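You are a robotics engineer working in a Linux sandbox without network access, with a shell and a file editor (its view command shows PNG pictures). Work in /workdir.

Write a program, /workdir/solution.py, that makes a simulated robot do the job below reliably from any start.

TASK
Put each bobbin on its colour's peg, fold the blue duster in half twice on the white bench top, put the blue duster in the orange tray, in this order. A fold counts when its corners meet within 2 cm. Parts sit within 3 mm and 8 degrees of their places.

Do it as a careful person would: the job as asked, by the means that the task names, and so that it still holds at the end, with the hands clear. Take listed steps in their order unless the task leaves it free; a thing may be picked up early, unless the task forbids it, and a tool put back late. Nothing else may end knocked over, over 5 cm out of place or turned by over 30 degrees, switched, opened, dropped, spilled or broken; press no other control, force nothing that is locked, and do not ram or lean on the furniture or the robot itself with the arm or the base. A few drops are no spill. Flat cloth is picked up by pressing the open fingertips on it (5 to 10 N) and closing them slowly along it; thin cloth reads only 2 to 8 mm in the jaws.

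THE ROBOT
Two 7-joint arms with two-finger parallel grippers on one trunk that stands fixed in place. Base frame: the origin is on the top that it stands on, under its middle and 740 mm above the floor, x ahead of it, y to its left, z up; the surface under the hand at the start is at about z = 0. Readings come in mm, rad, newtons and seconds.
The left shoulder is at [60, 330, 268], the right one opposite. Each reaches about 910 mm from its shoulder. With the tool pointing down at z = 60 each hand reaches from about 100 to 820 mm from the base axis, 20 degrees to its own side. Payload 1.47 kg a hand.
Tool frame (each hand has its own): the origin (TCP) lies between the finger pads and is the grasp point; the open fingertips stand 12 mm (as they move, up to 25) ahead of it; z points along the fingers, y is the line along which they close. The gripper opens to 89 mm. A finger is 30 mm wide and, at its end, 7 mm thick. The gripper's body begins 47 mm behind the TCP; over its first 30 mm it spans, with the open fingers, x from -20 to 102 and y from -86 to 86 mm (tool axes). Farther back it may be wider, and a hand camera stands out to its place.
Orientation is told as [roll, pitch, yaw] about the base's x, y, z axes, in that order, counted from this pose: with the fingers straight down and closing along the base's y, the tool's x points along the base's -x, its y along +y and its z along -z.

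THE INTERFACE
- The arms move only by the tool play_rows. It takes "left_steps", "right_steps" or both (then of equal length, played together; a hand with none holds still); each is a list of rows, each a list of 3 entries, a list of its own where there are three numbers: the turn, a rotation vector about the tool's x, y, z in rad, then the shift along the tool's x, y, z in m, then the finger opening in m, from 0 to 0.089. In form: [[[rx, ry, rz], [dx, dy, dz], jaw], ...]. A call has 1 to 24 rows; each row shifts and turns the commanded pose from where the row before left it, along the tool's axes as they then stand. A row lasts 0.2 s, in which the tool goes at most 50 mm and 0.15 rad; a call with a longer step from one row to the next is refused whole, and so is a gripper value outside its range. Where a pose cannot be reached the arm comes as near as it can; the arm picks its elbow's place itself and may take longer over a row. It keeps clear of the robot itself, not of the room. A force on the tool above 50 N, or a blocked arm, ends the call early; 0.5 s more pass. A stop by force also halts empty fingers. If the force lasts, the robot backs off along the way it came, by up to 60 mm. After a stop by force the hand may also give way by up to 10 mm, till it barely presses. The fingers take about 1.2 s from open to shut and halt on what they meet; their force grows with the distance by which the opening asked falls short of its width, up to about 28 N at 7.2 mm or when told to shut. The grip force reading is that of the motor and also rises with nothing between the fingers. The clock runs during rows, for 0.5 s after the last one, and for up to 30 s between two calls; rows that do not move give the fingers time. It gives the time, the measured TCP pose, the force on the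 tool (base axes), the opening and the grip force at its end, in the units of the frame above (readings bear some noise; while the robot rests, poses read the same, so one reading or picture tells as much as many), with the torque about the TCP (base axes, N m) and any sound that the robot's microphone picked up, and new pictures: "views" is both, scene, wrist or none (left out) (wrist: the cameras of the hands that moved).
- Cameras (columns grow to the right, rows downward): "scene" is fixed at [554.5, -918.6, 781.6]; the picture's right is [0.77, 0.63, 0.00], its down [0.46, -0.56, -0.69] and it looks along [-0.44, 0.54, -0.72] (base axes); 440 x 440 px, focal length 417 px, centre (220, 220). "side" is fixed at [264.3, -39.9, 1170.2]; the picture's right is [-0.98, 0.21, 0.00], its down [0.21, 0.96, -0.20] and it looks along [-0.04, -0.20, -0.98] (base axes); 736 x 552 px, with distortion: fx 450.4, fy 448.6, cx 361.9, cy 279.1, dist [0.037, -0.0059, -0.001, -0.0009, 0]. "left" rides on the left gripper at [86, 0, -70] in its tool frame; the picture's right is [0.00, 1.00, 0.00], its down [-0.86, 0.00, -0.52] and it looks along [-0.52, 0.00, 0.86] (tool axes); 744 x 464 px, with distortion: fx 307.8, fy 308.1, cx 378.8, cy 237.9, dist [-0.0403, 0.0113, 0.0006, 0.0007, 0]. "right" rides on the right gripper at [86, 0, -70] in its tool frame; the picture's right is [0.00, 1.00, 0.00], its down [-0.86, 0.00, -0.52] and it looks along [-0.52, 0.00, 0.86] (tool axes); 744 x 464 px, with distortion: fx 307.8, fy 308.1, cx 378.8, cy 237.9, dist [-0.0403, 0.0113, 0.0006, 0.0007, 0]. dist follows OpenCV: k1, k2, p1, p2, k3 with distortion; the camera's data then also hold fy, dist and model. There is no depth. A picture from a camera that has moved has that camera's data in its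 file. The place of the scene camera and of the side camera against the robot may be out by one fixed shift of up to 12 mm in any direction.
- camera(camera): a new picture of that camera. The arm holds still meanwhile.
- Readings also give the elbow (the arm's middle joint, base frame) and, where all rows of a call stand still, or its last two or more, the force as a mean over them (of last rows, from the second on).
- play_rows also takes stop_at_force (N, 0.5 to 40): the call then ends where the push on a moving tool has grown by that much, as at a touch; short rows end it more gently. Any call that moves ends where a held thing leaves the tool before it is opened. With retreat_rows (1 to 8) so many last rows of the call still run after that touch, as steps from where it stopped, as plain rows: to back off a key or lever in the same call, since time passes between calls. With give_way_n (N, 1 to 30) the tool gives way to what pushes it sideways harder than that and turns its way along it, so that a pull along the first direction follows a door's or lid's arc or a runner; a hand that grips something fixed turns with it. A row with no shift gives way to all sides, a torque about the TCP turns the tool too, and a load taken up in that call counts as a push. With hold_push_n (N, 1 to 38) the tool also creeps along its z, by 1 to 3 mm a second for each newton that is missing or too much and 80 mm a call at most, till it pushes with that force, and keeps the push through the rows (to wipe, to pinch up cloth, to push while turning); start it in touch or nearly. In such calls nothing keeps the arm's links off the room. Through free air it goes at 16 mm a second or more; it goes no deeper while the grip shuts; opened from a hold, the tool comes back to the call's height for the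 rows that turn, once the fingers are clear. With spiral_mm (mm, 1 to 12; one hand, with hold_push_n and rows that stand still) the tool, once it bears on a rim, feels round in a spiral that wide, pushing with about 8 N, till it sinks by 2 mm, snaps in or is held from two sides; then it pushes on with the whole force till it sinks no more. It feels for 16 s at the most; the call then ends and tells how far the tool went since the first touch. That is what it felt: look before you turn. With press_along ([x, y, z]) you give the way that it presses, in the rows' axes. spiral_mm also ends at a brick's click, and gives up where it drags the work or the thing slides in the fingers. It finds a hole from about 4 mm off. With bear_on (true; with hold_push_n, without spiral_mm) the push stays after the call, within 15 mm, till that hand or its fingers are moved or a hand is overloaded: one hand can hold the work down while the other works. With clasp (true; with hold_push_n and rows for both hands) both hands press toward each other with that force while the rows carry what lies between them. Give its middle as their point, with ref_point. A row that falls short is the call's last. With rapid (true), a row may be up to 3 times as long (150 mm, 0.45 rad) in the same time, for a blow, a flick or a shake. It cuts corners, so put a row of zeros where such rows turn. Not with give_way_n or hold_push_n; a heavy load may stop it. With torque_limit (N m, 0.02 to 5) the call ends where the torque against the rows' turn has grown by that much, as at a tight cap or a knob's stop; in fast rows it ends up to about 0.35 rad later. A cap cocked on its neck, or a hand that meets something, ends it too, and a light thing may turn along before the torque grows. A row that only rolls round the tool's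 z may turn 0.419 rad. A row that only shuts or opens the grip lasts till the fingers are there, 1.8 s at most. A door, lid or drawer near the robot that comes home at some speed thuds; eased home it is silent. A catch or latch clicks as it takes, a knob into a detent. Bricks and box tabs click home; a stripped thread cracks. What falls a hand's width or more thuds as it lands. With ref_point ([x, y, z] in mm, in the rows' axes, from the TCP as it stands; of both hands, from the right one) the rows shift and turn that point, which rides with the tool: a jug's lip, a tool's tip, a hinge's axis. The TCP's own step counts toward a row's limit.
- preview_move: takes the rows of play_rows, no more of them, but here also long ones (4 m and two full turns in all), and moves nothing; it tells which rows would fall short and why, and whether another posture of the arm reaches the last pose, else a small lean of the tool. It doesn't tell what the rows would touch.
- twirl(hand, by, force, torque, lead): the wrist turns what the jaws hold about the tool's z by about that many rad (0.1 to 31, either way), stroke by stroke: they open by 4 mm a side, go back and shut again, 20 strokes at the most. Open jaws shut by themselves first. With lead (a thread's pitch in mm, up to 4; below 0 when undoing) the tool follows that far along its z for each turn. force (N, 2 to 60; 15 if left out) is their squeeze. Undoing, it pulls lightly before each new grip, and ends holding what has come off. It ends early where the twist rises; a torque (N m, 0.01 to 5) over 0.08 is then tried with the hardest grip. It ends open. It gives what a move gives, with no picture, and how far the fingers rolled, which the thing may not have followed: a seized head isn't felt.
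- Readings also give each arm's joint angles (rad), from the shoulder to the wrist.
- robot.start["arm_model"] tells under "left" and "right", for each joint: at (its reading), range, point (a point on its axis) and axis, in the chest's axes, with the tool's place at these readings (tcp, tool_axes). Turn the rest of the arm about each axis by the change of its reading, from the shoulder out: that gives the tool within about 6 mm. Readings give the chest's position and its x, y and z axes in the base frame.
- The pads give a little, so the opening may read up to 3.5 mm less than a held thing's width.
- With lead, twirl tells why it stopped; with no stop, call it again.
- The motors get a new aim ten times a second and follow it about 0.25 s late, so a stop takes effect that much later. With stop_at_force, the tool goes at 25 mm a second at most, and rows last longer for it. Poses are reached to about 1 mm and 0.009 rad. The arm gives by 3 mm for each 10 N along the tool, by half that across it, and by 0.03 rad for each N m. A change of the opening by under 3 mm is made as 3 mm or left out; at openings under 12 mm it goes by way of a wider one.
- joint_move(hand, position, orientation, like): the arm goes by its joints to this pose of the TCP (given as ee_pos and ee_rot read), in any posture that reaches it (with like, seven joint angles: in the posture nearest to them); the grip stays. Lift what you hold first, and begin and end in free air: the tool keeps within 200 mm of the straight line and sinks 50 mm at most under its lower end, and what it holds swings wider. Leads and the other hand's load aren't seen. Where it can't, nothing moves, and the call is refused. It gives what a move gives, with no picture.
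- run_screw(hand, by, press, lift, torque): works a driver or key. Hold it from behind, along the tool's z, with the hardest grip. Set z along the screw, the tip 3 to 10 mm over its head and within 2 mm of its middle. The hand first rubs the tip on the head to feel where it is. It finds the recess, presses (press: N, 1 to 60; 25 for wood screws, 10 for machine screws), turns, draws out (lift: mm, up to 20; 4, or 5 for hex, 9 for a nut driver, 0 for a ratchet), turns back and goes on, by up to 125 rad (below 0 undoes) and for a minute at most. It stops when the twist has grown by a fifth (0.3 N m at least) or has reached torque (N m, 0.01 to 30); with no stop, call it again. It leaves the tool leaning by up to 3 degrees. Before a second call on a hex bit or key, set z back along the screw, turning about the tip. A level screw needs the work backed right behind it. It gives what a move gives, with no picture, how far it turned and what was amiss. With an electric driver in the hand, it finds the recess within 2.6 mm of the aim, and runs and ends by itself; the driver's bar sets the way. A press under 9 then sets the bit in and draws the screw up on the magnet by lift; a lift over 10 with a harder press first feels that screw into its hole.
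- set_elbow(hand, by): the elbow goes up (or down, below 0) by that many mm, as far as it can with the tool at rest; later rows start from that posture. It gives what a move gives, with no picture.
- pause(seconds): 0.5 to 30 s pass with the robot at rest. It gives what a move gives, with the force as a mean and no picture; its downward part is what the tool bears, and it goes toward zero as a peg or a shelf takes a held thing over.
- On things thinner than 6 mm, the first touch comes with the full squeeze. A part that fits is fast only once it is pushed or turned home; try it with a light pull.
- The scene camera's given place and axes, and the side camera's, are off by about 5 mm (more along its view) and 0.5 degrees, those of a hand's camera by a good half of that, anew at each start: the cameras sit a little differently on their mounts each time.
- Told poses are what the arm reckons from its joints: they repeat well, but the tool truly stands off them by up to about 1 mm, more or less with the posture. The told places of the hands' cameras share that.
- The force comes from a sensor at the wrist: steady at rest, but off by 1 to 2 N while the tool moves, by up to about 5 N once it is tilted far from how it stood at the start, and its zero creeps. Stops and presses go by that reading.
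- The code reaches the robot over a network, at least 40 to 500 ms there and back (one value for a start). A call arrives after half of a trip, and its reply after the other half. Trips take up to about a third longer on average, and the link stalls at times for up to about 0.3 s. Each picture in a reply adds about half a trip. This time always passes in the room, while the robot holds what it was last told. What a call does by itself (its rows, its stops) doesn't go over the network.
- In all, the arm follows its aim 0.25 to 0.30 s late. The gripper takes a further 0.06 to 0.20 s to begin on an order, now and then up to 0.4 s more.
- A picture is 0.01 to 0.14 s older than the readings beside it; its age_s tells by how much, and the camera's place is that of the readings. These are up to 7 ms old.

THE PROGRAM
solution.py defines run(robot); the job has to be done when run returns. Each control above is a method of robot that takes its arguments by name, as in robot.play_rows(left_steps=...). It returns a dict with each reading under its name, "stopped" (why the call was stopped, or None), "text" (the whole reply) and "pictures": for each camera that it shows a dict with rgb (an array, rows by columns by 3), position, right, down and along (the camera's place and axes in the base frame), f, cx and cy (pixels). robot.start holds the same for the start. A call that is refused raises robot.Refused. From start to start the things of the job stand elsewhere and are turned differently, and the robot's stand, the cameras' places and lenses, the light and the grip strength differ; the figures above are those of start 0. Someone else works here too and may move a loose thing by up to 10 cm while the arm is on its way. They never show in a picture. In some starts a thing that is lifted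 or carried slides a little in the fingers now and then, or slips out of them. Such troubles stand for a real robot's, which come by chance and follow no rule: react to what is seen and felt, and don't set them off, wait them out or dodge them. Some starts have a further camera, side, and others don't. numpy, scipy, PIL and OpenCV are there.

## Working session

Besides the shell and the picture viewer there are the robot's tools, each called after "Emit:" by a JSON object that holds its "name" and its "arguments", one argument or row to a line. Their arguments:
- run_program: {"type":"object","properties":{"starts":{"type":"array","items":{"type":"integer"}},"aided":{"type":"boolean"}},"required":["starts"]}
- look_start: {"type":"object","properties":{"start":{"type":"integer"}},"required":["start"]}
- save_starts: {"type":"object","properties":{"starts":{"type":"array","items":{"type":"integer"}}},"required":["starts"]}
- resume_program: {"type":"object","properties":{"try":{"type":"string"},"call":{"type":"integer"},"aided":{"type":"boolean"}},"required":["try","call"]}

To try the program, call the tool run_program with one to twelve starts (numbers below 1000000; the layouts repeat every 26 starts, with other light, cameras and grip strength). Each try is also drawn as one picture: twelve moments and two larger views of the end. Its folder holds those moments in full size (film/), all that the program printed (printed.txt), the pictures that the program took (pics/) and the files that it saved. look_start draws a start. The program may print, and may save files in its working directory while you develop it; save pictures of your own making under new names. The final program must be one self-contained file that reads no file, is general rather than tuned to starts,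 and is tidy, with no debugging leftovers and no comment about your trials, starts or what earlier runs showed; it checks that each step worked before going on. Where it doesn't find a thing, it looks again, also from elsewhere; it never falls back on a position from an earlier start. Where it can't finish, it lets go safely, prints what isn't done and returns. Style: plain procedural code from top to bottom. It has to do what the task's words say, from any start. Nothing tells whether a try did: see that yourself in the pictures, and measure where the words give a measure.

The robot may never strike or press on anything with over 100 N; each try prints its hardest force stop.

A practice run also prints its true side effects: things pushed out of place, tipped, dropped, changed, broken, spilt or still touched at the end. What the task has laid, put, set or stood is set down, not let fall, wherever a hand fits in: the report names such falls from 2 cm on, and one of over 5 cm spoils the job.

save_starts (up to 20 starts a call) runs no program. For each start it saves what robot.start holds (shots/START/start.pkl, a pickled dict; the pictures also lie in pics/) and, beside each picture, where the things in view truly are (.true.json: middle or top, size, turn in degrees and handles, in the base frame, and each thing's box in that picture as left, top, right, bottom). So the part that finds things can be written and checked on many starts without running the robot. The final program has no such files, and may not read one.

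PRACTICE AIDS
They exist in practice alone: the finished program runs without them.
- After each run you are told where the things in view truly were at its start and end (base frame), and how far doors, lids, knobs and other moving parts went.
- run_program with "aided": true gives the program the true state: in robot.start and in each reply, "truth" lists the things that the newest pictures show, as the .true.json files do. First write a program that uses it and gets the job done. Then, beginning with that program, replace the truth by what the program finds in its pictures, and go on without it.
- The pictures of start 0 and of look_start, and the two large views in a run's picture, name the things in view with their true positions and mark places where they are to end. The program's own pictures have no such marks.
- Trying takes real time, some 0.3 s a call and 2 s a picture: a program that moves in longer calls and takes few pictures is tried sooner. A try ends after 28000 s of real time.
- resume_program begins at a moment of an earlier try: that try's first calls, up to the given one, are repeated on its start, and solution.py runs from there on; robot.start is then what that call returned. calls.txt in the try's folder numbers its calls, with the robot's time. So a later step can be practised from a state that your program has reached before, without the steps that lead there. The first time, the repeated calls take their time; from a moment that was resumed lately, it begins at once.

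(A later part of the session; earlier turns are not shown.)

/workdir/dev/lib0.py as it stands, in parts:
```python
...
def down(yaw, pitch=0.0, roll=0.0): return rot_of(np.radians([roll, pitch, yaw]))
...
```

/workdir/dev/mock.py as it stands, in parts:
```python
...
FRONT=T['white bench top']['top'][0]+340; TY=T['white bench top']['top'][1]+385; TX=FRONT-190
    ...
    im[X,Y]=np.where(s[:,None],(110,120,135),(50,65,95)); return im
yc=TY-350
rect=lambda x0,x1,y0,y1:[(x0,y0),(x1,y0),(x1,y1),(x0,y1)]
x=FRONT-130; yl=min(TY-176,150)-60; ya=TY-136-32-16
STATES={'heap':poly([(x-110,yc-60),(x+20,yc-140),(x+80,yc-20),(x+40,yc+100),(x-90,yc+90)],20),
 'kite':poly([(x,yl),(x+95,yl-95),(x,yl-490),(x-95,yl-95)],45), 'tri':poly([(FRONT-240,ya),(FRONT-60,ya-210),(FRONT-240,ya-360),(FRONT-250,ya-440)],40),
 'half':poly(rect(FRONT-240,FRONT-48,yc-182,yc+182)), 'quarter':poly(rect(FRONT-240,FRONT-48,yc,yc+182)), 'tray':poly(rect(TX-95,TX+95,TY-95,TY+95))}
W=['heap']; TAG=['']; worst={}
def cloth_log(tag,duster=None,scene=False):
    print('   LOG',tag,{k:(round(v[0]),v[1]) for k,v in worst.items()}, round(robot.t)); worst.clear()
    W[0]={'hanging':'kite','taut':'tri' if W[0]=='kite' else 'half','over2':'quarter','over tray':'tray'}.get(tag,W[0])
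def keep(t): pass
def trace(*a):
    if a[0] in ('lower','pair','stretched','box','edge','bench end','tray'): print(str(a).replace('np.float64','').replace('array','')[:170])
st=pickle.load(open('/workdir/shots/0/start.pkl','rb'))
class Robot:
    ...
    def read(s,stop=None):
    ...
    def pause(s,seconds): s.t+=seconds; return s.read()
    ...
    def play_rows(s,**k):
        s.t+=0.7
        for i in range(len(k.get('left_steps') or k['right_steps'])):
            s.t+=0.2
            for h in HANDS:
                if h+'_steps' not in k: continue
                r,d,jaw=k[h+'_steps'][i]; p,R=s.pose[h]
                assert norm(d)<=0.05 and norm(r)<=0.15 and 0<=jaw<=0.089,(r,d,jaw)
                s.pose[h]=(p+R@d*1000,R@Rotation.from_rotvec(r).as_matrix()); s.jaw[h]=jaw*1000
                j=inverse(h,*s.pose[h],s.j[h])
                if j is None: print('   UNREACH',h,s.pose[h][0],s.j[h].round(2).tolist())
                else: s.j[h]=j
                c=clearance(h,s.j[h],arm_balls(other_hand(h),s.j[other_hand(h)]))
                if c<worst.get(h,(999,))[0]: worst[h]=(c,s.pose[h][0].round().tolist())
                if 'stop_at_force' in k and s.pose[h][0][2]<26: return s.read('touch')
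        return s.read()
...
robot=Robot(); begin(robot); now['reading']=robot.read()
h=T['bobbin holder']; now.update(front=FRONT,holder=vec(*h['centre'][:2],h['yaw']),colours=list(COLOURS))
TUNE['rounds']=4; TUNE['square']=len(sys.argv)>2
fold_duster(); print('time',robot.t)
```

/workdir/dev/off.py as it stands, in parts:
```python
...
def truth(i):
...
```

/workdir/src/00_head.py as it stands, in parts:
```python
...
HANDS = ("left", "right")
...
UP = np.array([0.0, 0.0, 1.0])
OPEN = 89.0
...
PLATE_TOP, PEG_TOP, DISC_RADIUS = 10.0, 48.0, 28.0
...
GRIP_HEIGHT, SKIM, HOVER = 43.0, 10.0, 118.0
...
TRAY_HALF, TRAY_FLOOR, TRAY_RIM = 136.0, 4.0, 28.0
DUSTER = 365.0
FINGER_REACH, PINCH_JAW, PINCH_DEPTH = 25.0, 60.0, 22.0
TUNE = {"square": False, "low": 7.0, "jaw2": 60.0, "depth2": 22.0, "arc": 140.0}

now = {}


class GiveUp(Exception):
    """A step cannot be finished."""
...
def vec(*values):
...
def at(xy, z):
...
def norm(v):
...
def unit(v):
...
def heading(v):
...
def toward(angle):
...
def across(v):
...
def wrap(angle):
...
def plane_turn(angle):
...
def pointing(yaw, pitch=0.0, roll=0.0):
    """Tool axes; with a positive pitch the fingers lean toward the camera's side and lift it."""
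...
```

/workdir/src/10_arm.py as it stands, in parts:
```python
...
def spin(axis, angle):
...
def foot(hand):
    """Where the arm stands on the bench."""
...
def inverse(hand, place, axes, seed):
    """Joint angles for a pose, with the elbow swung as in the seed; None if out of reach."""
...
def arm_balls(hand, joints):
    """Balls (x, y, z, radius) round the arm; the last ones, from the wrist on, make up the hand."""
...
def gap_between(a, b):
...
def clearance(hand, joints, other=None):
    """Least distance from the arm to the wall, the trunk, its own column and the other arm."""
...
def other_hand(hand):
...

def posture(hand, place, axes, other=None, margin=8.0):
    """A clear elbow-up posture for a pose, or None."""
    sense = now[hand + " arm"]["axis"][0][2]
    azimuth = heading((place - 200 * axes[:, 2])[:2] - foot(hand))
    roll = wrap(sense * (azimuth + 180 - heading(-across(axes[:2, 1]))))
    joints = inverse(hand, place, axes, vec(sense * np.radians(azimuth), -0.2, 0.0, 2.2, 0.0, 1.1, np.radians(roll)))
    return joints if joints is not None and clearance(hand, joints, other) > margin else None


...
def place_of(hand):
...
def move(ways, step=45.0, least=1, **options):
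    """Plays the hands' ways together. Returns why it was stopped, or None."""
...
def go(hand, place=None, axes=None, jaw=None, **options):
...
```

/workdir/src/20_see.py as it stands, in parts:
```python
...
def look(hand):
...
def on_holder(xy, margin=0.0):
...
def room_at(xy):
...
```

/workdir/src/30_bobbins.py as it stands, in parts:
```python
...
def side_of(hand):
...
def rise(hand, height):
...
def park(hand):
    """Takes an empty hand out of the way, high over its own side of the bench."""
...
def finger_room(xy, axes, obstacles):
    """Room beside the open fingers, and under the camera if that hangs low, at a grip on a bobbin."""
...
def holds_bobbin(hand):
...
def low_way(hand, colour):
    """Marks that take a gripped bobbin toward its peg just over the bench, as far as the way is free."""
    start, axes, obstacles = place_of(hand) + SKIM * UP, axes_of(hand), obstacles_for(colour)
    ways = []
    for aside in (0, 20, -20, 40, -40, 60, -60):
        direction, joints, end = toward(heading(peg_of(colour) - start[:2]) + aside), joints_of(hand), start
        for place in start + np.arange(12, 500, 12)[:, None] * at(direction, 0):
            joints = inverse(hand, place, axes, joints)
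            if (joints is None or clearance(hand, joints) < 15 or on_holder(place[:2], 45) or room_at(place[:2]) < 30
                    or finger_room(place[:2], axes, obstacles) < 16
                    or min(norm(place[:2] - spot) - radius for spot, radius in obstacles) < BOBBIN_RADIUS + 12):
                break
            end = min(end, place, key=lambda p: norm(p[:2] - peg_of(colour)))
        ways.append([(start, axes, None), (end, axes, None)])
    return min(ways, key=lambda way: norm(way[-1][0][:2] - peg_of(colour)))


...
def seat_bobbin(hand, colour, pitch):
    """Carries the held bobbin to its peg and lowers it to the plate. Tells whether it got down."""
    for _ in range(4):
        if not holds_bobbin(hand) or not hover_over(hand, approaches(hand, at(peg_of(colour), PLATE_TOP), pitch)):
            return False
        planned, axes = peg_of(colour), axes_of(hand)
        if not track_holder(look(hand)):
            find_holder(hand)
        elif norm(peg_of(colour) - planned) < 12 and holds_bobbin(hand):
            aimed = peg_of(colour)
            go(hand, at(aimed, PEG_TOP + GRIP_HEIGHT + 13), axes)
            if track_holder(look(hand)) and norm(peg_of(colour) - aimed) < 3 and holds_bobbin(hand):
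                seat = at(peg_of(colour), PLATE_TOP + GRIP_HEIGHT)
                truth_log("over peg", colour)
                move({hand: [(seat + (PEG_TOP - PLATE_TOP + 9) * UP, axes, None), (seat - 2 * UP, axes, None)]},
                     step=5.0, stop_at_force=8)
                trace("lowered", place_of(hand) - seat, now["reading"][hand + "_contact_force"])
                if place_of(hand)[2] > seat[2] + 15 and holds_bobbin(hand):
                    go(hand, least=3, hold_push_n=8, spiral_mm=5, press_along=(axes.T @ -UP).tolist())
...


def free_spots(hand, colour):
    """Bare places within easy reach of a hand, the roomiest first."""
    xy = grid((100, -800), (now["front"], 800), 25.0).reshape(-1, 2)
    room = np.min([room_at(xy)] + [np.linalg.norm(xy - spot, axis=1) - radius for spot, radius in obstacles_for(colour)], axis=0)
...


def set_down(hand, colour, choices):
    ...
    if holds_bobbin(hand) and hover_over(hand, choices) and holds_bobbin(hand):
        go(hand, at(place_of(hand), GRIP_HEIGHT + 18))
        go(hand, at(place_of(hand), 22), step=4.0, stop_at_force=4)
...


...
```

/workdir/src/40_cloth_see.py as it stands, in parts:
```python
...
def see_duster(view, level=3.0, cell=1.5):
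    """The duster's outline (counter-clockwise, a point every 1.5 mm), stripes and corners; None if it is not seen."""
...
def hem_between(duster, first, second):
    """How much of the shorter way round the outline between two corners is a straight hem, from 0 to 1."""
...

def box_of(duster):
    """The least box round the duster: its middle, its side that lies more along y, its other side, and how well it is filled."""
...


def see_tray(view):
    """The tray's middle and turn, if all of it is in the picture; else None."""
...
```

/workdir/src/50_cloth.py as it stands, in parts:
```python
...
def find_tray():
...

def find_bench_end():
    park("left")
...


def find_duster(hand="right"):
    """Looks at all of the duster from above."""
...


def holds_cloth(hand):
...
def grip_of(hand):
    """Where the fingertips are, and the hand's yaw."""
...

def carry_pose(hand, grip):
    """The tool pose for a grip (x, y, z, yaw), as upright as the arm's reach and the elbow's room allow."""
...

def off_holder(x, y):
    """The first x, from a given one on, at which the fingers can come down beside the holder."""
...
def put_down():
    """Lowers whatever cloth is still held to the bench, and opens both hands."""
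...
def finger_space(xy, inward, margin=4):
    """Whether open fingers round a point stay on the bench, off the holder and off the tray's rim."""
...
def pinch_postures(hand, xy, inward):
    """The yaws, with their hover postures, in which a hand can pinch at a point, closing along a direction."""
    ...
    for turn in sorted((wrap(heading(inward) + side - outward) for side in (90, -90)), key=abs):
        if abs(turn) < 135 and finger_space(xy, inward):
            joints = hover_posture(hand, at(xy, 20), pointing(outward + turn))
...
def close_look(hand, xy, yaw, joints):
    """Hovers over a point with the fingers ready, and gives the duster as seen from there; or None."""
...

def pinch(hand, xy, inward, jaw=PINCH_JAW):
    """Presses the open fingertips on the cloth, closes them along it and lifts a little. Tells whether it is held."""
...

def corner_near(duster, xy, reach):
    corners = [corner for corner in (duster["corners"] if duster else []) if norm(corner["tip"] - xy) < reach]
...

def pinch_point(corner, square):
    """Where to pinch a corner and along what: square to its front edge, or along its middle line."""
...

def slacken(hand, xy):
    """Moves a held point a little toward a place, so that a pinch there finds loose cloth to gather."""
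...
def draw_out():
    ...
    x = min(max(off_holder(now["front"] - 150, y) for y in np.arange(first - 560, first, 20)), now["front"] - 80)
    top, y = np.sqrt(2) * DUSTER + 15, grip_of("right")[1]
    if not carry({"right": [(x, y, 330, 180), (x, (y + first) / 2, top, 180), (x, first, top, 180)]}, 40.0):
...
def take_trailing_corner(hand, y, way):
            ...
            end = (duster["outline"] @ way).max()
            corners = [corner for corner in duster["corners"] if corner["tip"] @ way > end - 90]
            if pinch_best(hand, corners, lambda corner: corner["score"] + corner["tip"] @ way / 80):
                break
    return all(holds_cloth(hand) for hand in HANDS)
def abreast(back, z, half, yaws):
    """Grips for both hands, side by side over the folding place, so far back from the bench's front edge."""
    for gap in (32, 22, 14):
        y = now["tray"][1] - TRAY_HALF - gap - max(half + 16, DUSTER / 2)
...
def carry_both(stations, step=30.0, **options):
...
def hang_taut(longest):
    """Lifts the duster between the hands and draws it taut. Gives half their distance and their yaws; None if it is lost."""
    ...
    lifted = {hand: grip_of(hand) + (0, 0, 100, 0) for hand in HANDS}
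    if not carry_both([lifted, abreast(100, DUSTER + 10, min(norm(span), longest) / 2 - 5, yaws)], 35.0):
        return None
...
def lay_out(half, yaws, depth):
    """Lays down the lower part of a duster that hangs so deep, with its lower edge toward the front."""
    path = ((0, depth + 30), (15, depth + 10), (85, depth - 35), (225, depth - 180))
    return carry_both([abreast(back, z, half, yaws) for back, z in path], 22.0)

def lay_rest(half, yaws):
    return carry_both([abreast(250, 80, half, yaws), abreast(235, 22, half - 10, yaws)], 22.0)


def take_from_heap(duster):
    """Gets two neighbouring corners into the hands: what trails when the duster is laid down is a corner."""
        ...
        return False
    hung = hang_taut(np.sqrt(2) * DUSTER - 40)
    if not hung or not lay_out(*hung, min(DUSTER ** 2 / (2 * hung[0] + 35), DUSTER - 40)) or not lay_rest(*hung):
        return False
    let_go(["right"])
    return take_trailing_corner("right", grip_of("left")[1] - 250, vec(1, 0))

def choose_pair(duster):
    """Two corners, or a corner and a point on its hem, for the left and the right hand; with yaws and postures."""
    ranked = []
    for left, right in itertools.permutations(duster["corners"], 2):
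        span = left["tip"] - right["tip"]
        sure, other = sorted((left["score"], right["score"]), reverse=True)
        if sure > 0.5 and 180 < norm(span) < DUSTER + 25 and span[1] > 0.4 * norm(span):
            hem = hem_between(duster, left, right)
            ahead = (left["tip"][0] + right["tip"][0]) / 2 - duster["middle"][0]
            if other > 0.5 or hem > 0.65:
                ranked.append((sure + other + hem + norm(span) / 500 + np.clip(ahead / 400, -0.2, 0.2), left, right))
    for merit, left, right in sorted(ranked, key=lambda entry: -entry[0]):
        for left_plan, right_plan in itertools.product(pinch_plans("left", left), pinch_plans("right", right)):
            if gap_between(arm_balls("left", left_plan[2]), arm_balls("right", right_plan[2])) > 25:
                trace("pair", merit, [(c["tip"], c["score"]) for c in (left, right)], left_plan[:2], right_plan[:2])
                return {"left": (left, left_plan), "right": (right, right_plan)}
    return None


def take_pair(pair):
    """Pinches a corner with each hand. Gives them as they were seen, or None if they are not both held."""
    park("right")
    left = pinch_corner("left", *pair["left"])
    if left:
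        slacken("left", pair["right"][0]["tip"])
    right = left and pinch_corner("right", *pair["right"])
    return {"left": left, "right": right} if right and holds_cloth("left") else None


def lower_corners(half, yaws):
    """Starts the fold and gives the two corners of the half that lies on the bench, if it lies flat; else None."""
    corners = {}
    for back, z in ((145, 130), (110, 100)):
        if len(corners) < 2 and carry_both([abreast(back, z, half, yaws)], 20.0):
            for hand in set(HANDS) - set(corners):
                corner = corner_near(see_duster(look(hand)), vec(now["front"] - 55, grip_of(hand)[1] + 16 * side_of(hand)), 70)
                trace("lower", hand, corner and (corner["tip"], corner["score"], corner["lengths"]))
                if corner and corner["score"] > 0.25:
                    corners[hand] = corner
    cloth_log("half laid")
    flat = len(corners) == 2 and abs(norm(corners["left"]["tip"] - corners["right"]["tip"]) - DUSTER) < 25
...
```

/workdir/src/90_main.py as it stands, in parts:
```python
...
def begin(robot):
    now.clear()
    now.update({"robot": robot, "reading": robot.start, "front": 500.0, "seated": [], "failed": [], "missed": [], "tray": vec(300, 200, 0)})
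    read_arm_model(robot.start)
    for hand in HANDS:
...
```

```bash
cd /workdir && rm -rf /tmp/src_012 && cp -r src /tmp/src_012 && python3 - <<'E'
import re
def sub(f, a, b, n=1):
    s=open(f).read(); assert s.count(a)>=1,(f,a); open(f,'w').write(s.replace(a,b) if n==0 else s.replace(a,b,n))
def between(f, a, b, new):
    s=open(f).read(); i=s.index(a); j=s.index(b,i) if b else len(s); open(f,'w').write(s[:i]+new+s[j:])
H='src/00_head.py'; A='src/10_arm.py'; B='src/30_bobbins.py'; C='src/50_cloth.py'; S='src/40_cloth_see.py'
sub(H,'DUSTER = 365.0','DUSTER = 378.0')
between(H,'FINGER_REACH, PINCH_JAW','\nnow = {}','FINGER_REACH, PINCH_JAW = 25.0, 60.0\nTUNE = {"jaw": 60.0, "low": 7.0, "unroll": 0.8, "jaw2": 60.0, "rounds": 20}\n')
sub(A,'''def posture(hand,''','''def unfolded(joints):
    """Whether the arm is open enough for its elbow to swing either way, as it may in rows."""
    return joints[1] > -0.6 and joints[3] < 2.9


def posture(hand,''')
sub(B,'''            if (joints is None or clearance(hand, joints) < 15 or on_holder(place[:2], 45) or room_at(place[:2]) < 30
                    or finger_room(place[:2], axes, obstacles) < 16
''','''            lifted = None if joints is None else inverse(hand, at(place, HOVER), axes, joints)
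            if (lifted is None or not unfolded(lifted) or clearance(hand, joints) < 15 or on_holder(place[:2], 45)
                    or room_at(place[:2]) < 30 or finger_room(place[:2], axes, obstacles) < 16
''')
between(B,'                if place_of(hand)[2] > seat[2] + 15 and holds','\n\ndef free_spots','''                if 15 < place_of(hand)[2] - seat[2] < PEG_TOP - PLATE_TOP + 3 and holds_bobbin(hand):
                    go(hand, least=3, hold_push_n=8, spiral_mm=5, press_along=(axes.T @ -UP).tolist())
                    trace("spiral", place_of(hand) - seat)
                short = place_of(hand)[2] - seat[2]
                if short < 15 and holds_bobbin(hand):
                    return True
                if short > PEG_TOP - PLATE_TOP - 8:
                    rise(hand, HOVER)
                    return False
            rise(hand, HOVER)
    return False
''')
sub(B,'''                go(hand, at(aimed, PEG_TOP + GRIP_HEIGHT + 13), axes)''' if False else '''            go(hand, at(aimed, PEG_TOP + GRIP_HEIGHT + 13), axes)''','''            go(hand, at(aimed, PEG_TOP + GRIP_HEIGHT + 18), axes)''')
sub(B,'''(PEG_TOP - PLATE_TOP + 9) * UP''','''(PEG_TOP - PLATE_TOP + 12) * UP''')
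sub(B,'''        go(hand, at(place_of(hand), GRIP_HEIGHT + 18))''','''        go(hand, at(place_of(hand), GRIP_HEIGHT + 25))''')

between(C,'def find_bench_end','def find_duster','')
between(C,'def carry_pose','def off_holder','''def carry_pose(hand, grip, lean):
    """The tool pose for a grip (x, y, z, yaw), leaning to the hand's own side, and tilted as far as the arm needs."""
    radial = grip[:2] - foot(hand)
    yaw = heading(radial) + 180 + np.clip(grip[3] - heading(radial) - 180, -165, 165)
    leaning = spin(vec(-side_of(hand), 0, 0), np.radians(lean)) @ pointing(yaw)
    tilts = (0, -10, 10, -20, 20, -30, 30, -40, 40, 50, 60, 70)
    for margin, tilt in (*itertools.product((28, 10, -100), tilts), (0, 0)):
        axes = spin(at(-across(unit(radial)), 0), np.radians(tilt)) @ leaning
        place = grip[:3] - FINGER_REACH * axes[:, 2]
        joints = posture(hand, place, axes, margin=margin)
        if joints is not None and (margin < 28 or unfolded(joints)):
            break
    return place, axes, None


def carry(paths, step=30.0, lean=0.0, **options):
    """Takes the fingertips of one hand or both through their grips (x, y, z, yaw). Tells whether the cloth is still held."""
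    paths = {hand: np.vstack([grip_of(hand), *path]) for hand, path in paths.items()}
    lengths = np.max([np.linalg.norm(np.diff(path[:, :3], axis=0), axis=1) for path in paths.values()], axis=0)
    grips = {hand: np.vstack([np.linspace(a, b, int(length / 90) + 2)[1:] for a, b, length in zip(path, path[1:], lengths)])
             for hand, path in paths.items()}
    if len(grips) == 2:
        lean = np.clip((280 - np.abs(grips["left"] - grips["right"])[:, 1]) / 8, 0, 22)
    stopped = move({hand: [carry_pose(hand, *mark) for mark in zip(grips[hand], np.broadcast_to(lean, len(grips[hand])))]
                    for hand in grips}, step, **options)
    for hand, path in paths.items():
        now[hand + " yaw"] = path[-1, 3]
    return all(holds_cloth(hand) for hand in paths) and (not stopped or "stop_at_force" in options)


def let_go(hands, opening=PINCH_JAW):
    move({hand: [(None, None, opening)] for hand in hands}, least=8)
    move({hand: [(place_of(hand) + 30 * UP, None, None)] for hand in hands}, 12.0)
    carry({hand: [grip_of(hand) + (0, 0, 70, 0)] for hand in hands})


''')
between(C,'def pinch(hand','def corner_near','''def pinch(hand, xy, inward, jaw, lift=20.0):
    """Presses the open fingertips on the cloth, closes them along it and lifts a little. Tells whether it is held."""
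    now[hand + " yaw"] += wrap(2 * (heading(inward) + 90 - now[hand + " yaw"])) / 2
    axes = pointing(now[hand + " yaw"])
    go(hand, at(xy, 80), axes, jaw)
    go(hand, at(xy, 58), axes, stop_at_force=5)
    go(hand, at(xy, 10), axes, step=5.0, stop_at_force=3)
    trace("touched", hand, place_of(hand), inward)
    go(hand, least=2, hold_push_n=7)
    go(hand, jaw=0.0, least=10, hold_push_n=7)
    go(hand, place_of(hand) + lift * UP, step=9.0)
    cloth_log("pinched " + hand)
    if not holds_cloth(hand):
        let_go([hand])
    return holds_cloth(hand)


''')
between(C,'def pinch_point','def slacken','''def pinch_point(corner, jaw):
    """Where to pinch a corner along its middle line, so that the outer finger comes down just beyond its tip."""
    return corner["tip"] + (jaw / 2 - 8) * corner["inward"]


def pinch_plan(hand, corner, jaw=PINCH_JAW):
    return next(pinch_postures(hand, pinch_point(corner, jaw), corner["inward"]), None)


def pinch_corner(hand, corner, plan, jaw=PINCH_JAW):
    """Looks closely at a corner and pinches it. Gives it as seen, or None if it is not held."""
    duster = close_look(hand, pinch_point(corner, jaw), *plan)
    seen = corner_near(duster, corner["tip"], 45 if corner["score"] > 0.3 else 25)
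    trace("corner", hand, corner["tip"], corner["score"], seen and (seen["tip"], seen["score"], seen["lengths"], seen["why"]))
    if seen is None and duster:
        nearest = min(duster["outline"], key=lambda point: norm(point - corner["tip"]))
        seen = {**corner, "tip": nearest, "score": 0.0} if norm(nearest - corner["tip"]) < 25 else None
    if seen is None or not finger_space(pinch_point(seen, jaw), seen["inward"], -2):
        return None
    return seen if pinch(hand, pinch_point(seen, jaw), seen["inward"], jaw) else None


def pinch_best(hand, corners, merit):
    """Pinches the best corner within reach, passing over places where that has failed. Tells whether it is held."""
    def worth(corner):
        return merit(corner) - 0.5 * sum(norm(corner["tip"] - tip) < 30 for tip in now["missed"])

    for corner in sorted(corners, key=worth, reverse=True):
        plan = pinch_plan(hand, corner)
        if plan:
            now["missed"] = [] if pinch_corner(hand, corner, plan) else now["missed"] + [corner["tip"]]
            return holds_cloth(hand)
    return False


''')
sub(C,'''            corners = [corner for corner in duster["corners"] if corner["tip"] @ way > end - 90]
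''','''            corners = [corner for corner in duster["corners"]
                       if corner["tip"] @ way > end - 90 and norm(corner["tip"] - grip_of(other_hand(hand))[:2]) > 170]
''')
sub(C,'''    top, y = np.sqrt(2) * DUSTER + 15, grip_of("right")[1]''','''    top, y = np.sqrt(2) * DUSTER - 5, grip_of("right")[1]''')
sub(C,'''    for gap in (32, 22, 14):''','''    for gap in (55, 44, 34, 24, 14):''')
sub(C,'''abreast(100, DUSTER + 10, min''','''abreast(100, DUSTER, min''')
sub(C,'''    path = ((0, depth + 30), (15, depth + 10), (85, depth - 35), (225, depth - 180))''','''    path = ((10, depth + 30), (25, depth + 10), (90, depth - 35), (235, max(depth - 200, 80)))''')
between(C,'def lay_rest','def take_from_heap','''def lay_rest(half, yaws):
    return carry_both([abreast(245, 70, half, yaws), abreast(235, 22, half - 10, yaws)], 22.0)


''')
sub(C,'hang_taut(np.sqrt(2) * DUSTER - 40)','hang_taut(np.sqrt(2) * DUSTER - 55)')
sub(C,'min(DUSTER ** 2 / (2 * hung[0] + 35), DUSTER - 40)','min(DUSTER ** 2 / (2 * hung[0] + 55), DUSTER - 45)')
between(C,'def choose_pair',None,'''def choose_pair(duster):
    """Two corners, or a corner and a point on its hem, for the left and the right hand, each with its pinch plan."""
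    ranked = []
    for left, right in itertools.permutations(duster["corners"], 2):
        span = left["tip"] - right["tip"]
        sure, other = sorted((left["score"], right["score"]), reverse=True)
        if 220 < norm(span) < DUSTER + 20 and span[1] > 0.4 * norm(span):
            hem, whole = hem_between(duster, left, right), norm(span) > DUSTER - 35
            ahead = (left["tip"][0] + right["tip"][0]) / 2 - duster["middle"][0]
            if other > 0.5 or (hem > 0.65 and (sure > 0.5 or whole)):
                ranked.append((sure + other + hem + whole + norm(span) / 500 + np.clip(ahead / 200, -0.5, 0.5), left, right))
    for merit, left, right in sorted(ranked, key=lambda entry: -entry[0]):
        plans = [pinch_plan("left", left, TUNE["jaw"]), pinch_plan("right", right, TUNE["jaw"])]
        trace("pair", merit, [(c["tip"], c["score"]) for c in (left, right)], [plan and plan[0] for plan in plans])
        if all(plans) and gap_between(arm_balls("left", plans[0][1]), arm_balls("right", plans[1][1])) > 25:
            return {"left": (left, plans[0]), "right": (right, plans[1])}
    return None


def take_pair(pair):
    """Pinches a corner with each hand. Gives them as they were seen, or None if they are not both held."""
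    park("right")
    left = pinch_corner("left", *pair["left"], TUNE["jaw"])
    if left:
        slacken("left", pair["right"][0]["tip"])
    right = left and pinch_corner("right", *pair["right"], TUNE["jaw"])
    return {"left": left, "right": right} if right and holds_cloth("left") else None


def lower_corners(half, yaws):
    """Starts the fold and gives the two corners of the half that lies on the bench, if it lies flat; else None."""
    corners = {}
    for back, z in ((155, 128), (120, 100)):
        if len(corners) < 2 and carry_both([abreast(back, z, half, yaws)], 20.0):
            for hand in set(HANDS) - set(corners):
                corner = corner_near(see_duster(look(hand)), vec(now["front"] - 55, grip_of(hand)[1] + 16 * side_of(hand)), 70)
                trace("lower", hand, corner and (corner["tip"], corner["score"], corner["lengths"], corner["why"]))
                if corner and corner["score"] > 0.05:
                    corners[hand] = corner
    cloth_log("half laid")
    flat = len(corners) == 2 and abs(norm(corners["left"]["tip"] - corners["right"]["tip"]) - DUSTER) < 20
    return corners if flat else None


def fold_over(corners):
    """Lays the held corners on the lower ones; what the fingers have gathered unrolls when they open."""
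    along = unit(corners["left"]["tip"] - corners["right"]["tip"])
    back, inset = across(along), TUNE["unroll"] * (TUNE["jaw"] - 8) / np.sqrt(2)
    goals = {hand: corners[hand]["tip"] + inset * (back - side_of(hand) * along) for hand in HANDS}
    path = ((28, 72), (8, 35), (0, 16), (0, TUNE["low"]))
    arrived = carry({hand: [(*(goals[hand] + short * back), z, now[hand + " yaw"] + heading(along) - 90) for short, z in path]
                     for hand in HANDS}, 12.0)
    cloth_log("over")
    if arrived:
        let_go(HANDS, OPEN)
        cloth_log("released")
    return arrived


def spread_or_fold(duster):
    """Works the duster further open, and folds it in half if it can be taken by two neighbouring corners. Tells whether it did."""
    pair = choose_pair(duster) if duster["area"] > 0.3 * DUSTER ** 2 and now["pairs in a row"] < 4 else None
    now["pairs in a row"] = now["pairs in a row"] + 1 if pair else 0
    held = take_pair(pair) if pair else take_from_heap(duster)
    hung = held and hang_taut(DUSTER - 30)
    if hung and lay_out(*hung, DUSTER - 30):
        now["duster y"] = (grip_of("left") + grip_of("right"))[1] / 2
        if pair and hung[0] > DUSTER / 2 - 38 and abs(norm(held["left"]["tip"] - held["right"]["tip"]) - DUSTER) < 45:
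            corners = lower_corners(*hung)
            if corners and fold_over(corners):
                return True
        lay_rest(*hung)
    put_down()
    return False


# ---------------------------------------------------------------- the second fold and the tray

def has_moved(duster, seen):
    drift = np.linalg.norm(seen["outline"][~seen["hidden"]][::5, None] - duster["outline"], axis=2).min(axis=1)
    trace("drift", np.percentile(drift, [50, 75, 90]))
    return np.percentile(drift, 75) > 10


def take_with_both(duster, points, inward):
    """Pinches all layers at two points close together, one hand after the other. Tells whether both hold."""
    park("right")
    for hand in HANDS:
        plan = next(pinch_postures(hand, points[hand], inward), None)
        seen = plan and close_look(hand, points[hand], *plan)
        trace("edge", hand, points[hand], plan and plan[0], bool(seen))
        if not seen or (hand == "left" and has_moved(duster, seen)) or not pinch(hand, points[hand], inward, TUNE["jaw2"], 8.0):
            return False
        if hand == "left":
            carry({hand: [grip_of(hand)]}, 10.0, lean=30.0)
    return holds_cloth("left")


def carry_ridge(stations, step):
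    """Takes the held fold of the duster through stations: its middle, its height, and the heading it faces."""
    span = (grip_of("left") - grip_of("right"))[:2]
    return carry({hand: [(*(xy + side_of(hand) * norm(span) / 2 * toward(facing + 90)), z, now[hand + " yaw"] + wrap(facing + 90 - heading(span)))
                         for xy, z, facing in stations] for hand in HANDS}, step)


def lift_ridge():
    middle, facing = (grip_of("left") + grip_of("right"))[:2] / 2, heading(grip_of("left") - grip_of("right")) - 90
    return carry_ridge([(middle, 90, facing), (middle, DUSTER / 2 + 25, facing)], 14.0)


def lay_quarter(middle, facing, floor):
    """Lays down the duster that hangs from its second fold, free ends first, round a middle. Tells whether it was held till then."""
    depth = DUSTER / 2 - TUNE["jaw2"] / 2
    path = ((-98, depth + 55), (-98, depth + 12), (-80, depth - 8), (-40, depth - 45), (50, 30), (66, 12))
    stations = [(middle + ahead * toward(facing), floor + z, facing) for ahead, z in path]
    laid = carry_ridge(stations[:1], 18.0) and now["robot"].pause(seconds=1.0)
    cloth_log("ridge hangs")
    laid = laid and carry_ridge(stations[1:], 12.0)
    cloth_log("ridge laid")
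    if laid:
        let_go(HANDS, 45.0)
    return laid


def fold_again(duster):
    """Lifts the halved duster along its middle, so that its ends hang together, and lays it down."""
    front_left, front_right, back_right, back_left = quadrangle_of(duster)
    front, back = (front_left + front_right) / 2, (back_left + back_right) / 2
    points = {"left": back + 16 * unit(front - back), "right": front - 16 * unit(front - back)}
    if not take_with_both(duster, points, across(unit(front - back))) or not lift_ridge():
        return False
    return lay_quarter(vec(now["front"] - 140, now["tray"][1] - TRAY_HALF - 50 - DUSTER / 4), 0.0, 0.0)


def lay_in_tray(duster):
    """Takes the folded duster by its second fold and lays it in the tray."""
    front_left, front_right = quadrangle_of(duster)[:2]
    along = unit(front_left - front_right)
    back = (TUNE["jaw2"] / 2 - 8) * across(along)
    points = {"left": front_left - 16 * along + back, "right": front_right + 16 * along + back}
    if not take_with_both(duster, points, across(along)) or not lift_ridge():
        return False
    if not carry_ridge([(now["tray"][:2], 300, now["tray"][2])], 22.0):
        return False
    trace("tray again", [see_tray(look(hand)) for hand in HANDS])
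    return lay_quarter(now["tray"][:2], now["tray"][2], TRAY_FLOOR)


def is_folded(duster, folds):
    """Whether the duster has the outline that so many folds give it."""
    corners = quadrangle_of(duster)
    sides = np.linalg.norm(corners - np.roll(corners, -1, axis=0), axis=1)
    fill = duster["area"] / cv2.contourArea(corners.astype(np.float32))
    trace("outline", folds, corners.round().tolist(), sides, fill)
    return np.abs(sides - DUSTER / vec(folds, 2, folds, 2)).max() < TUNE.get("slack", 25) and abs(fill - 1) < TUNE.get("slack", 25) / 250


def in_tray(duster):
    return np.abs((duster["outline"] - now["tray"][:2]) @ plane_turn(now["tray"][2])).max() < TRAY_HALF - 4


def fold_duster():
    """Looks at the duster and takes the next step, until it lies in the tray folded twice; a spoilt fold is done afresh."""
    find_tray()
    now["duster y"], folds = now["tray"][1] - 350, 0
    for _ in range(TUNE["rounds"]):
        duster = find_duster()
        if folds and not is_folded(duster, folds):
            folds = 0
        keep(f"folds{folds}_{_}")
        if folds == 0:
            if _ >= TUNE.get("spreads", 99):
                break
            folds = int(spread_or_fold(duster))
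        elif folds == 1:
            folds += fold_again(duster)
        elif in_tray(duster):
            return
        else:
            find_tray()
            if lay_in_tray(duster):
                now["duster y"] = now["tray"][1]
        put_down()
    raise GiveUp("the duster is not folded and in the tray")
''')
sub(C,'''        lay_rest(*hung)
    put_down()
    return False''','''        lay_rest(*hung)
    return False''')
between(S,'def box_of','def see_tray','''def quadrangle_of(duster):
    """The four corners of a squarish outline: front left, front right, back right, back left."""
    facing = wrap(4 * cv2.minAreaRect(duster["outline"].astype(np.float32))[2]) / 4
    return np.array([duster["outline"][(duster["outline"] @ toward(facing + turn)).argmax()] for turn in (45, -45, -135, 135)])


''')
sub('src/90_main.py','"missed": [], ','"missed": [],\n                "pairs in a row": 0, ')
E
grep -n "PINCH_DEPTH\|box_of\|bench end" src/*.py; sed -n '/^def seat_bobbin/,/^def free_spots/p' src/30_bobbins.py
```

```text
src/20_see.py:281:    """Where the bench ends along x (axis 0) or y (axis 1) within a box, and how much of that edge is seen."""
def seat_bobbin(hand, colour, pitch):
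    """Carries the held bobbin to its peg and lowers it to the plate. Tells whether it got down."""
    for _ in range(4):
        if not holds_bobbin(hand) or not hover_over(hand, approaches(hand, at(peg_of(colour), PLATE_TOP), pitch)):
            return False
        planned, axes = peg_of(colour), axes_of(hand)
        if not track_holder(look(hand)):
            find_holder(hand)
        elif norm(peg_of(colour) - planned) < 12 and holds_bobbin(hand):
            aimed = peg_of(colour)
            go(hand, at(aimed, PEG_TOP + GRIP_HEIGHT + 18), axes)
            if track_holder(look(hand)) and norm(peg_of(colour) - aimed) < 3 and holds_bobbin(hand):
                seat = at(peg_of(colour), PLATE_TOP + GRIP_HEIGHT)
                truth_log("over peg", colour)
                move({hand: [(seat + (PEG_TOP - PLATE_TOP + 12) * UP, axes, None), (seat - 2 * UP, axes, None)]},
                     step=5.0, stop_at_force=8)
                trace("lowered", place_of(hand) - seat, now["reading"][hand + "_contact_force"])
                if 15 < place_of(hand)[2] - seat[2] < PEG_TOP - PLATE_TOP + 3 and holds_bobbin(hand):
                    go(hand, least=3, hold_push_n=8, spiral_mm=5, press_along=(axes.T @ -UP).tolist())
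                    trace("spiral", place_of(hand) - seat)
                short = place_of(hand)[2] - seat[2]
                if short < 15 and holds_bobbin(hand):
                    return True
                if short > PEG_TOP - PLATE_TOP - 8:
                    rise(hand, HOVER)
                    return False
            rise(hand, HOVER)
    return False


def free_spots(hand, colour):
```

```bash
cd /workdir && python3 - <<'E'
s=open('dev/mock.py').read()
s=s.replace("yc=TY-350","yc=TY-136-55-189")
s=s.replace("ya=TY-136-32-16","ya=TY-136-55-16")
s=s.replace("rect(FRONT-240,FRONT-48,yc-182,yc+182)","rect(FRONT-243,FRONT-54,yc-189,yc+189)").replace("rect(FRONT-240,FRONT-48,yc,yc+182)","rect(FRONT-240,FRONT-51,yc+5,yc+194)")
s=s.replace("'over2':'quarter','over tray':'tray'}","'ridge laid':'quarter' if W[0]=='half' else 'tray'}")
s=s.replace("'box','edge','bench end','tray')","'edge','outline')").replace("TUNE['rounds']=4; TUNE['square']=len(sys.argv)>2","TUNE['rounds']=6")
s=s.replace("{k:(round(v[0]),v[1]) for k,v in worst.items()}","*[f'{k[0]} {v[0]:.0f} {v[1]}' for k,v in worst.items()]")
s=s.replace("s.pose[h][0].round().tolist())","s.pose[h][0].round().astype(int).tolist())")
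open('dev/mock.py','w').write(s)
E
time python3 -W ignore dev/mock.py 0 2>&1 | cut -c1-170; python3 - <<'E'
exec(open('/workdir/dev/off.py').read())
for i in range(26):
    T=truth(i)
    if 'white bench top' in T: print(i,T['white bench top']['top'][0]+340,T['white bench top']['top'][1]+385,T['bobbin holder']['centre'][:2],T['bobbin holder']['yaw'],T.get('orange tray',{}).get('yaw'),end=' ; ')
E
```

```text
   LOG survey r 112 [379, -446, 400] 11
   LOG pinched right r 62 [333, -376, 24] 23
   LOG hanging r 66 [301, -284, 466] 29
   LOG trailing r 85 [300, -582, 47] 41
   LOG pinched left l 62 [320, -133, 24] 53
('stretched', (239.78637608548595), False, [0, 0, 0], [0, 0, 0])
   LOG taut l 107 [320, -133, 69] r 110 [300, -582, 72] 59
   LOG trailing l 85 [215, -78, 47] r 79 [218, -541, 47] 73
   LOG pinched right r 62 [369, -290, 24] 85
('stretched', (174.0000243811785), False, [0, 0, 0], [0, 0, 0])
   LOG taut l 92 [350, -123, 403] r 72 [365, -315, 209] 93
   LOG survey l 85 [215, -87, 47] r 55 [226, -421, 44] 113
('pair', (5.230963700127839), [(([396., -65.]), 0.9998317360877991), (([ 396., -444.]), 0.9998103380203247)], [135.1282831585868, 225.03867683668307])
   LOG pinched left l 62 [381, -81, 24] 129
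   LOG pinched right l 82 [382, -109, 44] r 62 [381, -429, 24] 142
('stretched', (174.00001245429968), False, [0, 0, 0], [0, 0, 0])
   LOG taut l 107 [382, -109, 69] r 73 [357, -411, 346] 147
('lower', 'right', (([ 395., -445.]), 0.9998534917831421, ((63.0), 120.0), (89.76154105890703, np.float32(0.11923218), 2.2057288885588804)))
('lower', 'left', (([395., -65.]), 0.9998260736465454, (120.0, (70.5)), (89.80350249559865, np.float32(0.1694603), 2.236314775772237)))
   LOG half laid l 145 [215, -78, 173] r 80 [360, -426, 338] 154
   LOG over l 70 [366, -94, 32] r 70 [366, -415, 32] 158
   LOG released l 70 [366, -94, 32] r 70 [366, -415, 32] 163
   LOG survey l 145 [366, -94, 132] r 112 [379, -446, 400] 176
('outline', 1, [[395.0, -67.0], [395.0, -443.0], [209.0, -444.0], [208.0, -66.0]], ([376., 186., 378., 187.]), 1.0189009049674478)
('edge', 'left', ([ 225., -255.]), 180.1191754567513, True)
   LOG pinched left l 62 [225, -255, 24] 191
('edge', 'right', ([ 379., -255.]), 180.1191754567513, True)
   LOG pinched right l 40 [225, -243, 29] r 12 [379, -255, 32] 204
   LOG ridge hangs l 12 [225, -243, 41] r 13 [379, -256, 44] 213
   LOG ridge laid l 33 [218, -67, 188] r 36 [226, -226, 224] 220
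   LOG survey l 67 [376, -67, 66] r 67 [376, -236, 89] 237
('outline', 2, [[398.0, -63.0], [399.0, -248.0], [210.0, -249.0], [211.0, -62.0]], ([185., 189., 187., 187.]), 1.032170074043315)
('edge', 'left', ([376., -79.]), 90.26559920208474, True)
   LOG pinched left l 62 [376, -79, 24] 255
('edge', 'right', ([ 377., -232.]), 270.26559920208473, True)
   LOG pinched right l 58 [376, -66, 29] r -7 [377, -232, 58] 268
   LOG ridge hangs l -10 [376, -72, 114] r -17 [299, -29, 303] 279
   LOG ridge laid l -9 [330, 207, 52] r -14 [270, 41, 107] 286
   LOG survey l -8 [339, 208, 140] r -8 [339, 41, 93] 306
('outline', 2, [[354.0, 218.0], [354.0, 32.0], [167.0, 33.0], [168.0, 218.0]], ([185., 186., 185., 185.]), 1.0198936171391313)
time 305.6999999999957
0 450.0 125.0 [61.0, -539.0] 91.0 90.0 ; 1 450.0 125.0 [31.0, -593.0] 45.0 90.0 ; 2 450.0 125.0 [42.0, -574.0] 119.0 90.0 ; 3 450.0 125.0 [25.0, -517.0] 52.0 90.0 ; 4 500.0 275.0 [160.0, -516.0] -129.0 90.0 ; 5 500.0 175.0 [126.0, -522.0] -145.0 90.0 ; 6 500.0 175.0 [65.0, -575.0] -81.0 90.0 ; 8 450.0 125.0 [70.0, -502.0] 153.0 90.0 ; 10 500.0 275.0 [99.0, -523.0] 143.0 90.0 ; 11 500.0 275.0 [225.0, -561.0] -120.0 90.0 ; 12 450.0 125.0 [18.0, -554.0] 76.0 90.0 ; 13 500.0 175.0 [93.0, -564.0] 70.0 90.0 ; 14 500.0 175.0 [185.0, -574.0] -92.0 90.0 ; 15 500.0 375.0 [37.0, -172.0] 177.0 None ; 16 450.0 125.0 [50.0, -543.0] 74.0 90.0 ; 17 500.0 175.0 [167.0, -542.0] 75.0 90.0 ; 18 500.0 175.0 [113.0, -576.0] 95.0 90.0 ; 19 450.0 125.0 [26.0, -576.0] -73.0 90.0 ; 20 450.0 125.0 [53.0, -534.0] 19.0 90.0 ; 21 450.0 125.0 [20.0, -535.0] 27.0 90.0 ; 22 500.0 175.0 [85.0, -573.0] -124.0 90.0 ; 23 500.0 175.0 [67.0, -500.0] 22.0 90.0 ; 24 500.0 475.0 [188.0, -115.0] -6.0 90.0 ; 25 500.0 175.0 [150.0, -571.0] -28.0 90.0 ; 
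real	0m3.774s
user	0m5.734s
sys	0m0.285s
```

```bash
cd /workdir && python3 - <<'E'
def sub(f, a, b, n=1):
    s=open(f).read(); assert s.count(a)>=1,(f,a); open(f,'w').write(s.replace(a,b) if n==0 else s.replace(a,b,n))
C='src/50_cloth.py'
sub(C,'if abs(turn) < 135 and finger_space','if abs(turn) < 155 and finger_space')
sub(C,'[:, 1]) / 8, 0, 22)','[:, 1]) / 8, 0, 28)')
sub(C,'lean=30.0)','lean=35.0)')
sub(C,'def take_with_both(duster, points, inward):','def take_with_both(duster, points, yaws):')
sub(C,'''        plan = next(pinch_postures(hand, points[hand], inward), None)
        seen = plan and close_look(hand, points[hand], *plan)
        trace("edge", hand''','''        inward = toward(yaws[hand] + 90)
        plan = min(pinch_postures(hand, points[hand], inward), key=lambda plan: abs(wrap(plan[0] - yaws[hand])), default=None)
        seen = plan and close_look(hand, points[hand], *plan)
        trace("edge", hand''')
sub(C,'points, across(unit(front - back)))','points, dict.fromkeys(HANDS, heading(back - front)))')
sub(C,'points, across(along)) or','points, {"left": heading(-along), "right": heading(along)}) or')
E
for l in 0 11 14 15 17 24; do echo "== $l"; python3 -W ignore dev/mock.py $l 2>&1 | grep -E "UNREACH|Error|GiveUp|time|edge|[lr] -?[0-9] \[|[lr] -?[12][0-9] \[" | cut -c1-130; done
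```

```text
== 0
('edge', 'left', ([ 225., -255.]), 180.11917545675124, True)
('edge', 'right', ([ 379., -255.]), 180.11917545675126, True)
   LOG pinched right l 33 [225, -241, 28] r 14 [379, -255, 24] 204
   LOG ridge hangs l 14 [225, -241, 40] r 17 [379, -257, 44] 213
('edge', 'left', ([376., -79.]), 270.26559920208473, True)
('edge', 'right', ([ 377., -232.]), 90.26559920208473, True)
time 306.0999999999957
== 11
   LOG trailing r 28 [370, -279, 227] 41
('edge', 'left', ([ 274., -105.]), 180.01144155221402, True)
('edge', 'right', ([ 430., -105.]), 180.01144155221402, True)
   LOG pinched right l 33 [274, -91, 28] r 16 [430, -105, 24] 199
   LOG ridge hangs l 16 [274, -91, 40] r 19 [430, -107, 44] 208
('edge', 'left', ([427.,  72.]), 270.13251650481186, True)
('edge', 'right', ([427., -84.]), 90.13251650481183, True)
time 298.69999999999584
== 14
('edge', 'left', ([ 273., -204.]), 179.945829129063, True)
('edge', 'right', ([ 430., -205.]), 179.94582912906296, True)
   LOG pinched right l 33 [273, -190, 28] r 16 [430, -205, 24] 204
   LOG ridge hangs l 16 [273, -191, 40] r 19 [430, -206, 44] 213
('edge', 'left', ([427., -28.]), 269.7707879741095, True)
('edge', 'right', ([ 427., -184.]), 89.77078797410954, True)
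time 303.4999999999957
== 15
('edge', 'left', ([274.,  -5.]), 179.9435836879353, True)
('edge', 'right', ([430.,  -5.]), 179.9435836879353, True)
   LOG pinched right l 33 [274, 9, 28] r 16 [430, -5, 24] 195
   LOG ridge hangs l 3 [273, 82, 238] r 0 [346, -11, 237] 203
('edge', 'left', ([427., 172.]), 270.2295883186986, True)
('edge', 'right', ([428.,  17.]), 90.2295883186986, True)
time 308.2999999999959
== 17
('edge', 'left', ([ 273., -204.]), 179.945829129063, True)
('edge', 'right', ([ 430., -205.]), 179.94582912906296, True)
   LOG pinched right l 33 [273, -190, 28] r 16 [430, -205, 24] 204
   LOG ridge hangs l 16 [273, -191, 40] r 19 [430, -206, 44] 213
('edge', 'left', ([427., -28.]), 269.7707879741095, True)
('edge', 'right', ([ 427., -184.]), 89.77078797410954, True)
time 303.4999999999957
== 24
   LOG trailing r 29 [355, -260, 192] 42
('edge', 'left', ([274.,  96.]), 179.97254450350695, True)
('edge', 'right', ([430.,  96.]), 179.97254450350692, True)
   LOG pinched right l 33 [274, 110, 28] r 17 [430, 96, 24] 212
   LOG ridge hangs l -12 [278, 166, 237] r -15 [374, 86, 236] 220
('edge', 'left', ([428., 272.]), 269.7892292149735, True)
('edge', 'right', ([427., 117.]), 89.78922921497349, True)
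time 330.99999999999557
```

```bash
cd /workdir && python3 - <<'E'
def sub(f, a, b, n=1):
    s=open(f).read(); assert s.count(a)>=1,(f,a); open(f,'w').write(s.replace(a,b) if n==0 else s.replace(a,b,n))
C='src/50_cloth.py'
sub(C,'''    path = ((-98, depth + 55), (-98, depth + 12),''','''    path = ((30, depth + 65), (-98, depth + 55), (-98, depth + 12),''')
sub(C,'stations[:1], 18.0','stations[:2], 18.0'); sub(C,'stations[1:], 12.0','stations[2:], 12.0')
sub(C,'''            if _ >= TUNE.get("spreads", 99):
                break
''','')
E
cat > dev/e8.py <<'E'
_run = run
_heap = take_from_heap
_COUNT = [0]
def take_from_heap(duster):
    _COUNT[0] += 1
    if _COUNT[0] > TUNE['heaps']: raise GiveUp("enough heaps")
    return _heap(duster)
def run(robot):
    rng = np.random.default_rng(int(robot.start['pictures']['scene']['f'] * 1000 + abs(robot.start['pictures']['scene']['position'][0]) * 10))
    TUNE.update(jaw=float(rng.choice([60, 44])), jaw2=float(rng.choice([60, 44])), low=float(rng.choice([6, 12])), rounds=8, heaps=2, slack=50)
    with open('log.txt', 'a') as f: print('TUNE', TUNE, file=f)
    try:
        _run(robot)
    except Exception:
        import traceback
        trace("CRASH", traceback.format_exc())
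E
for l in 0 15 24; do echo "== $l"; python3 -W ignore dev/mock.py $l 2>&1 | grep -E "UNREACH|Error|GiveUp|time|[lr] -?[0-9] \[|[lr] -?[12][0-9] \[" | cut -c1-130; done; python3 build.py dev/e8.py
```

```text
== 0
   LOG pinched right l 33 [225, -241, 28] r 14 [379, -255, 24] 204
   LOG ridge hangs l 14 [225, -241, 40] r 17 [379, -257, 44] 214
time 308.0999999999956
== 15
   LOG pinched right l 33 [274, 9, 28] r 16 [430, -5, 24] 195
   LOG ridge hangs l 16 [274, 9, 40] r 18 [430, -7, 44] 205
time 310.89999999999577
== 24
   LOG trailing r 29 [355, -260, 192] 42
   LOG pinched right l 33 [274, 110, 28] r 17 [430, 96, 24] 212
   LOG ridge hangs l -4 [299, 129, 239] r -2 [424, 84, 238] 222
time 333.9999999999954
1707 lines
```

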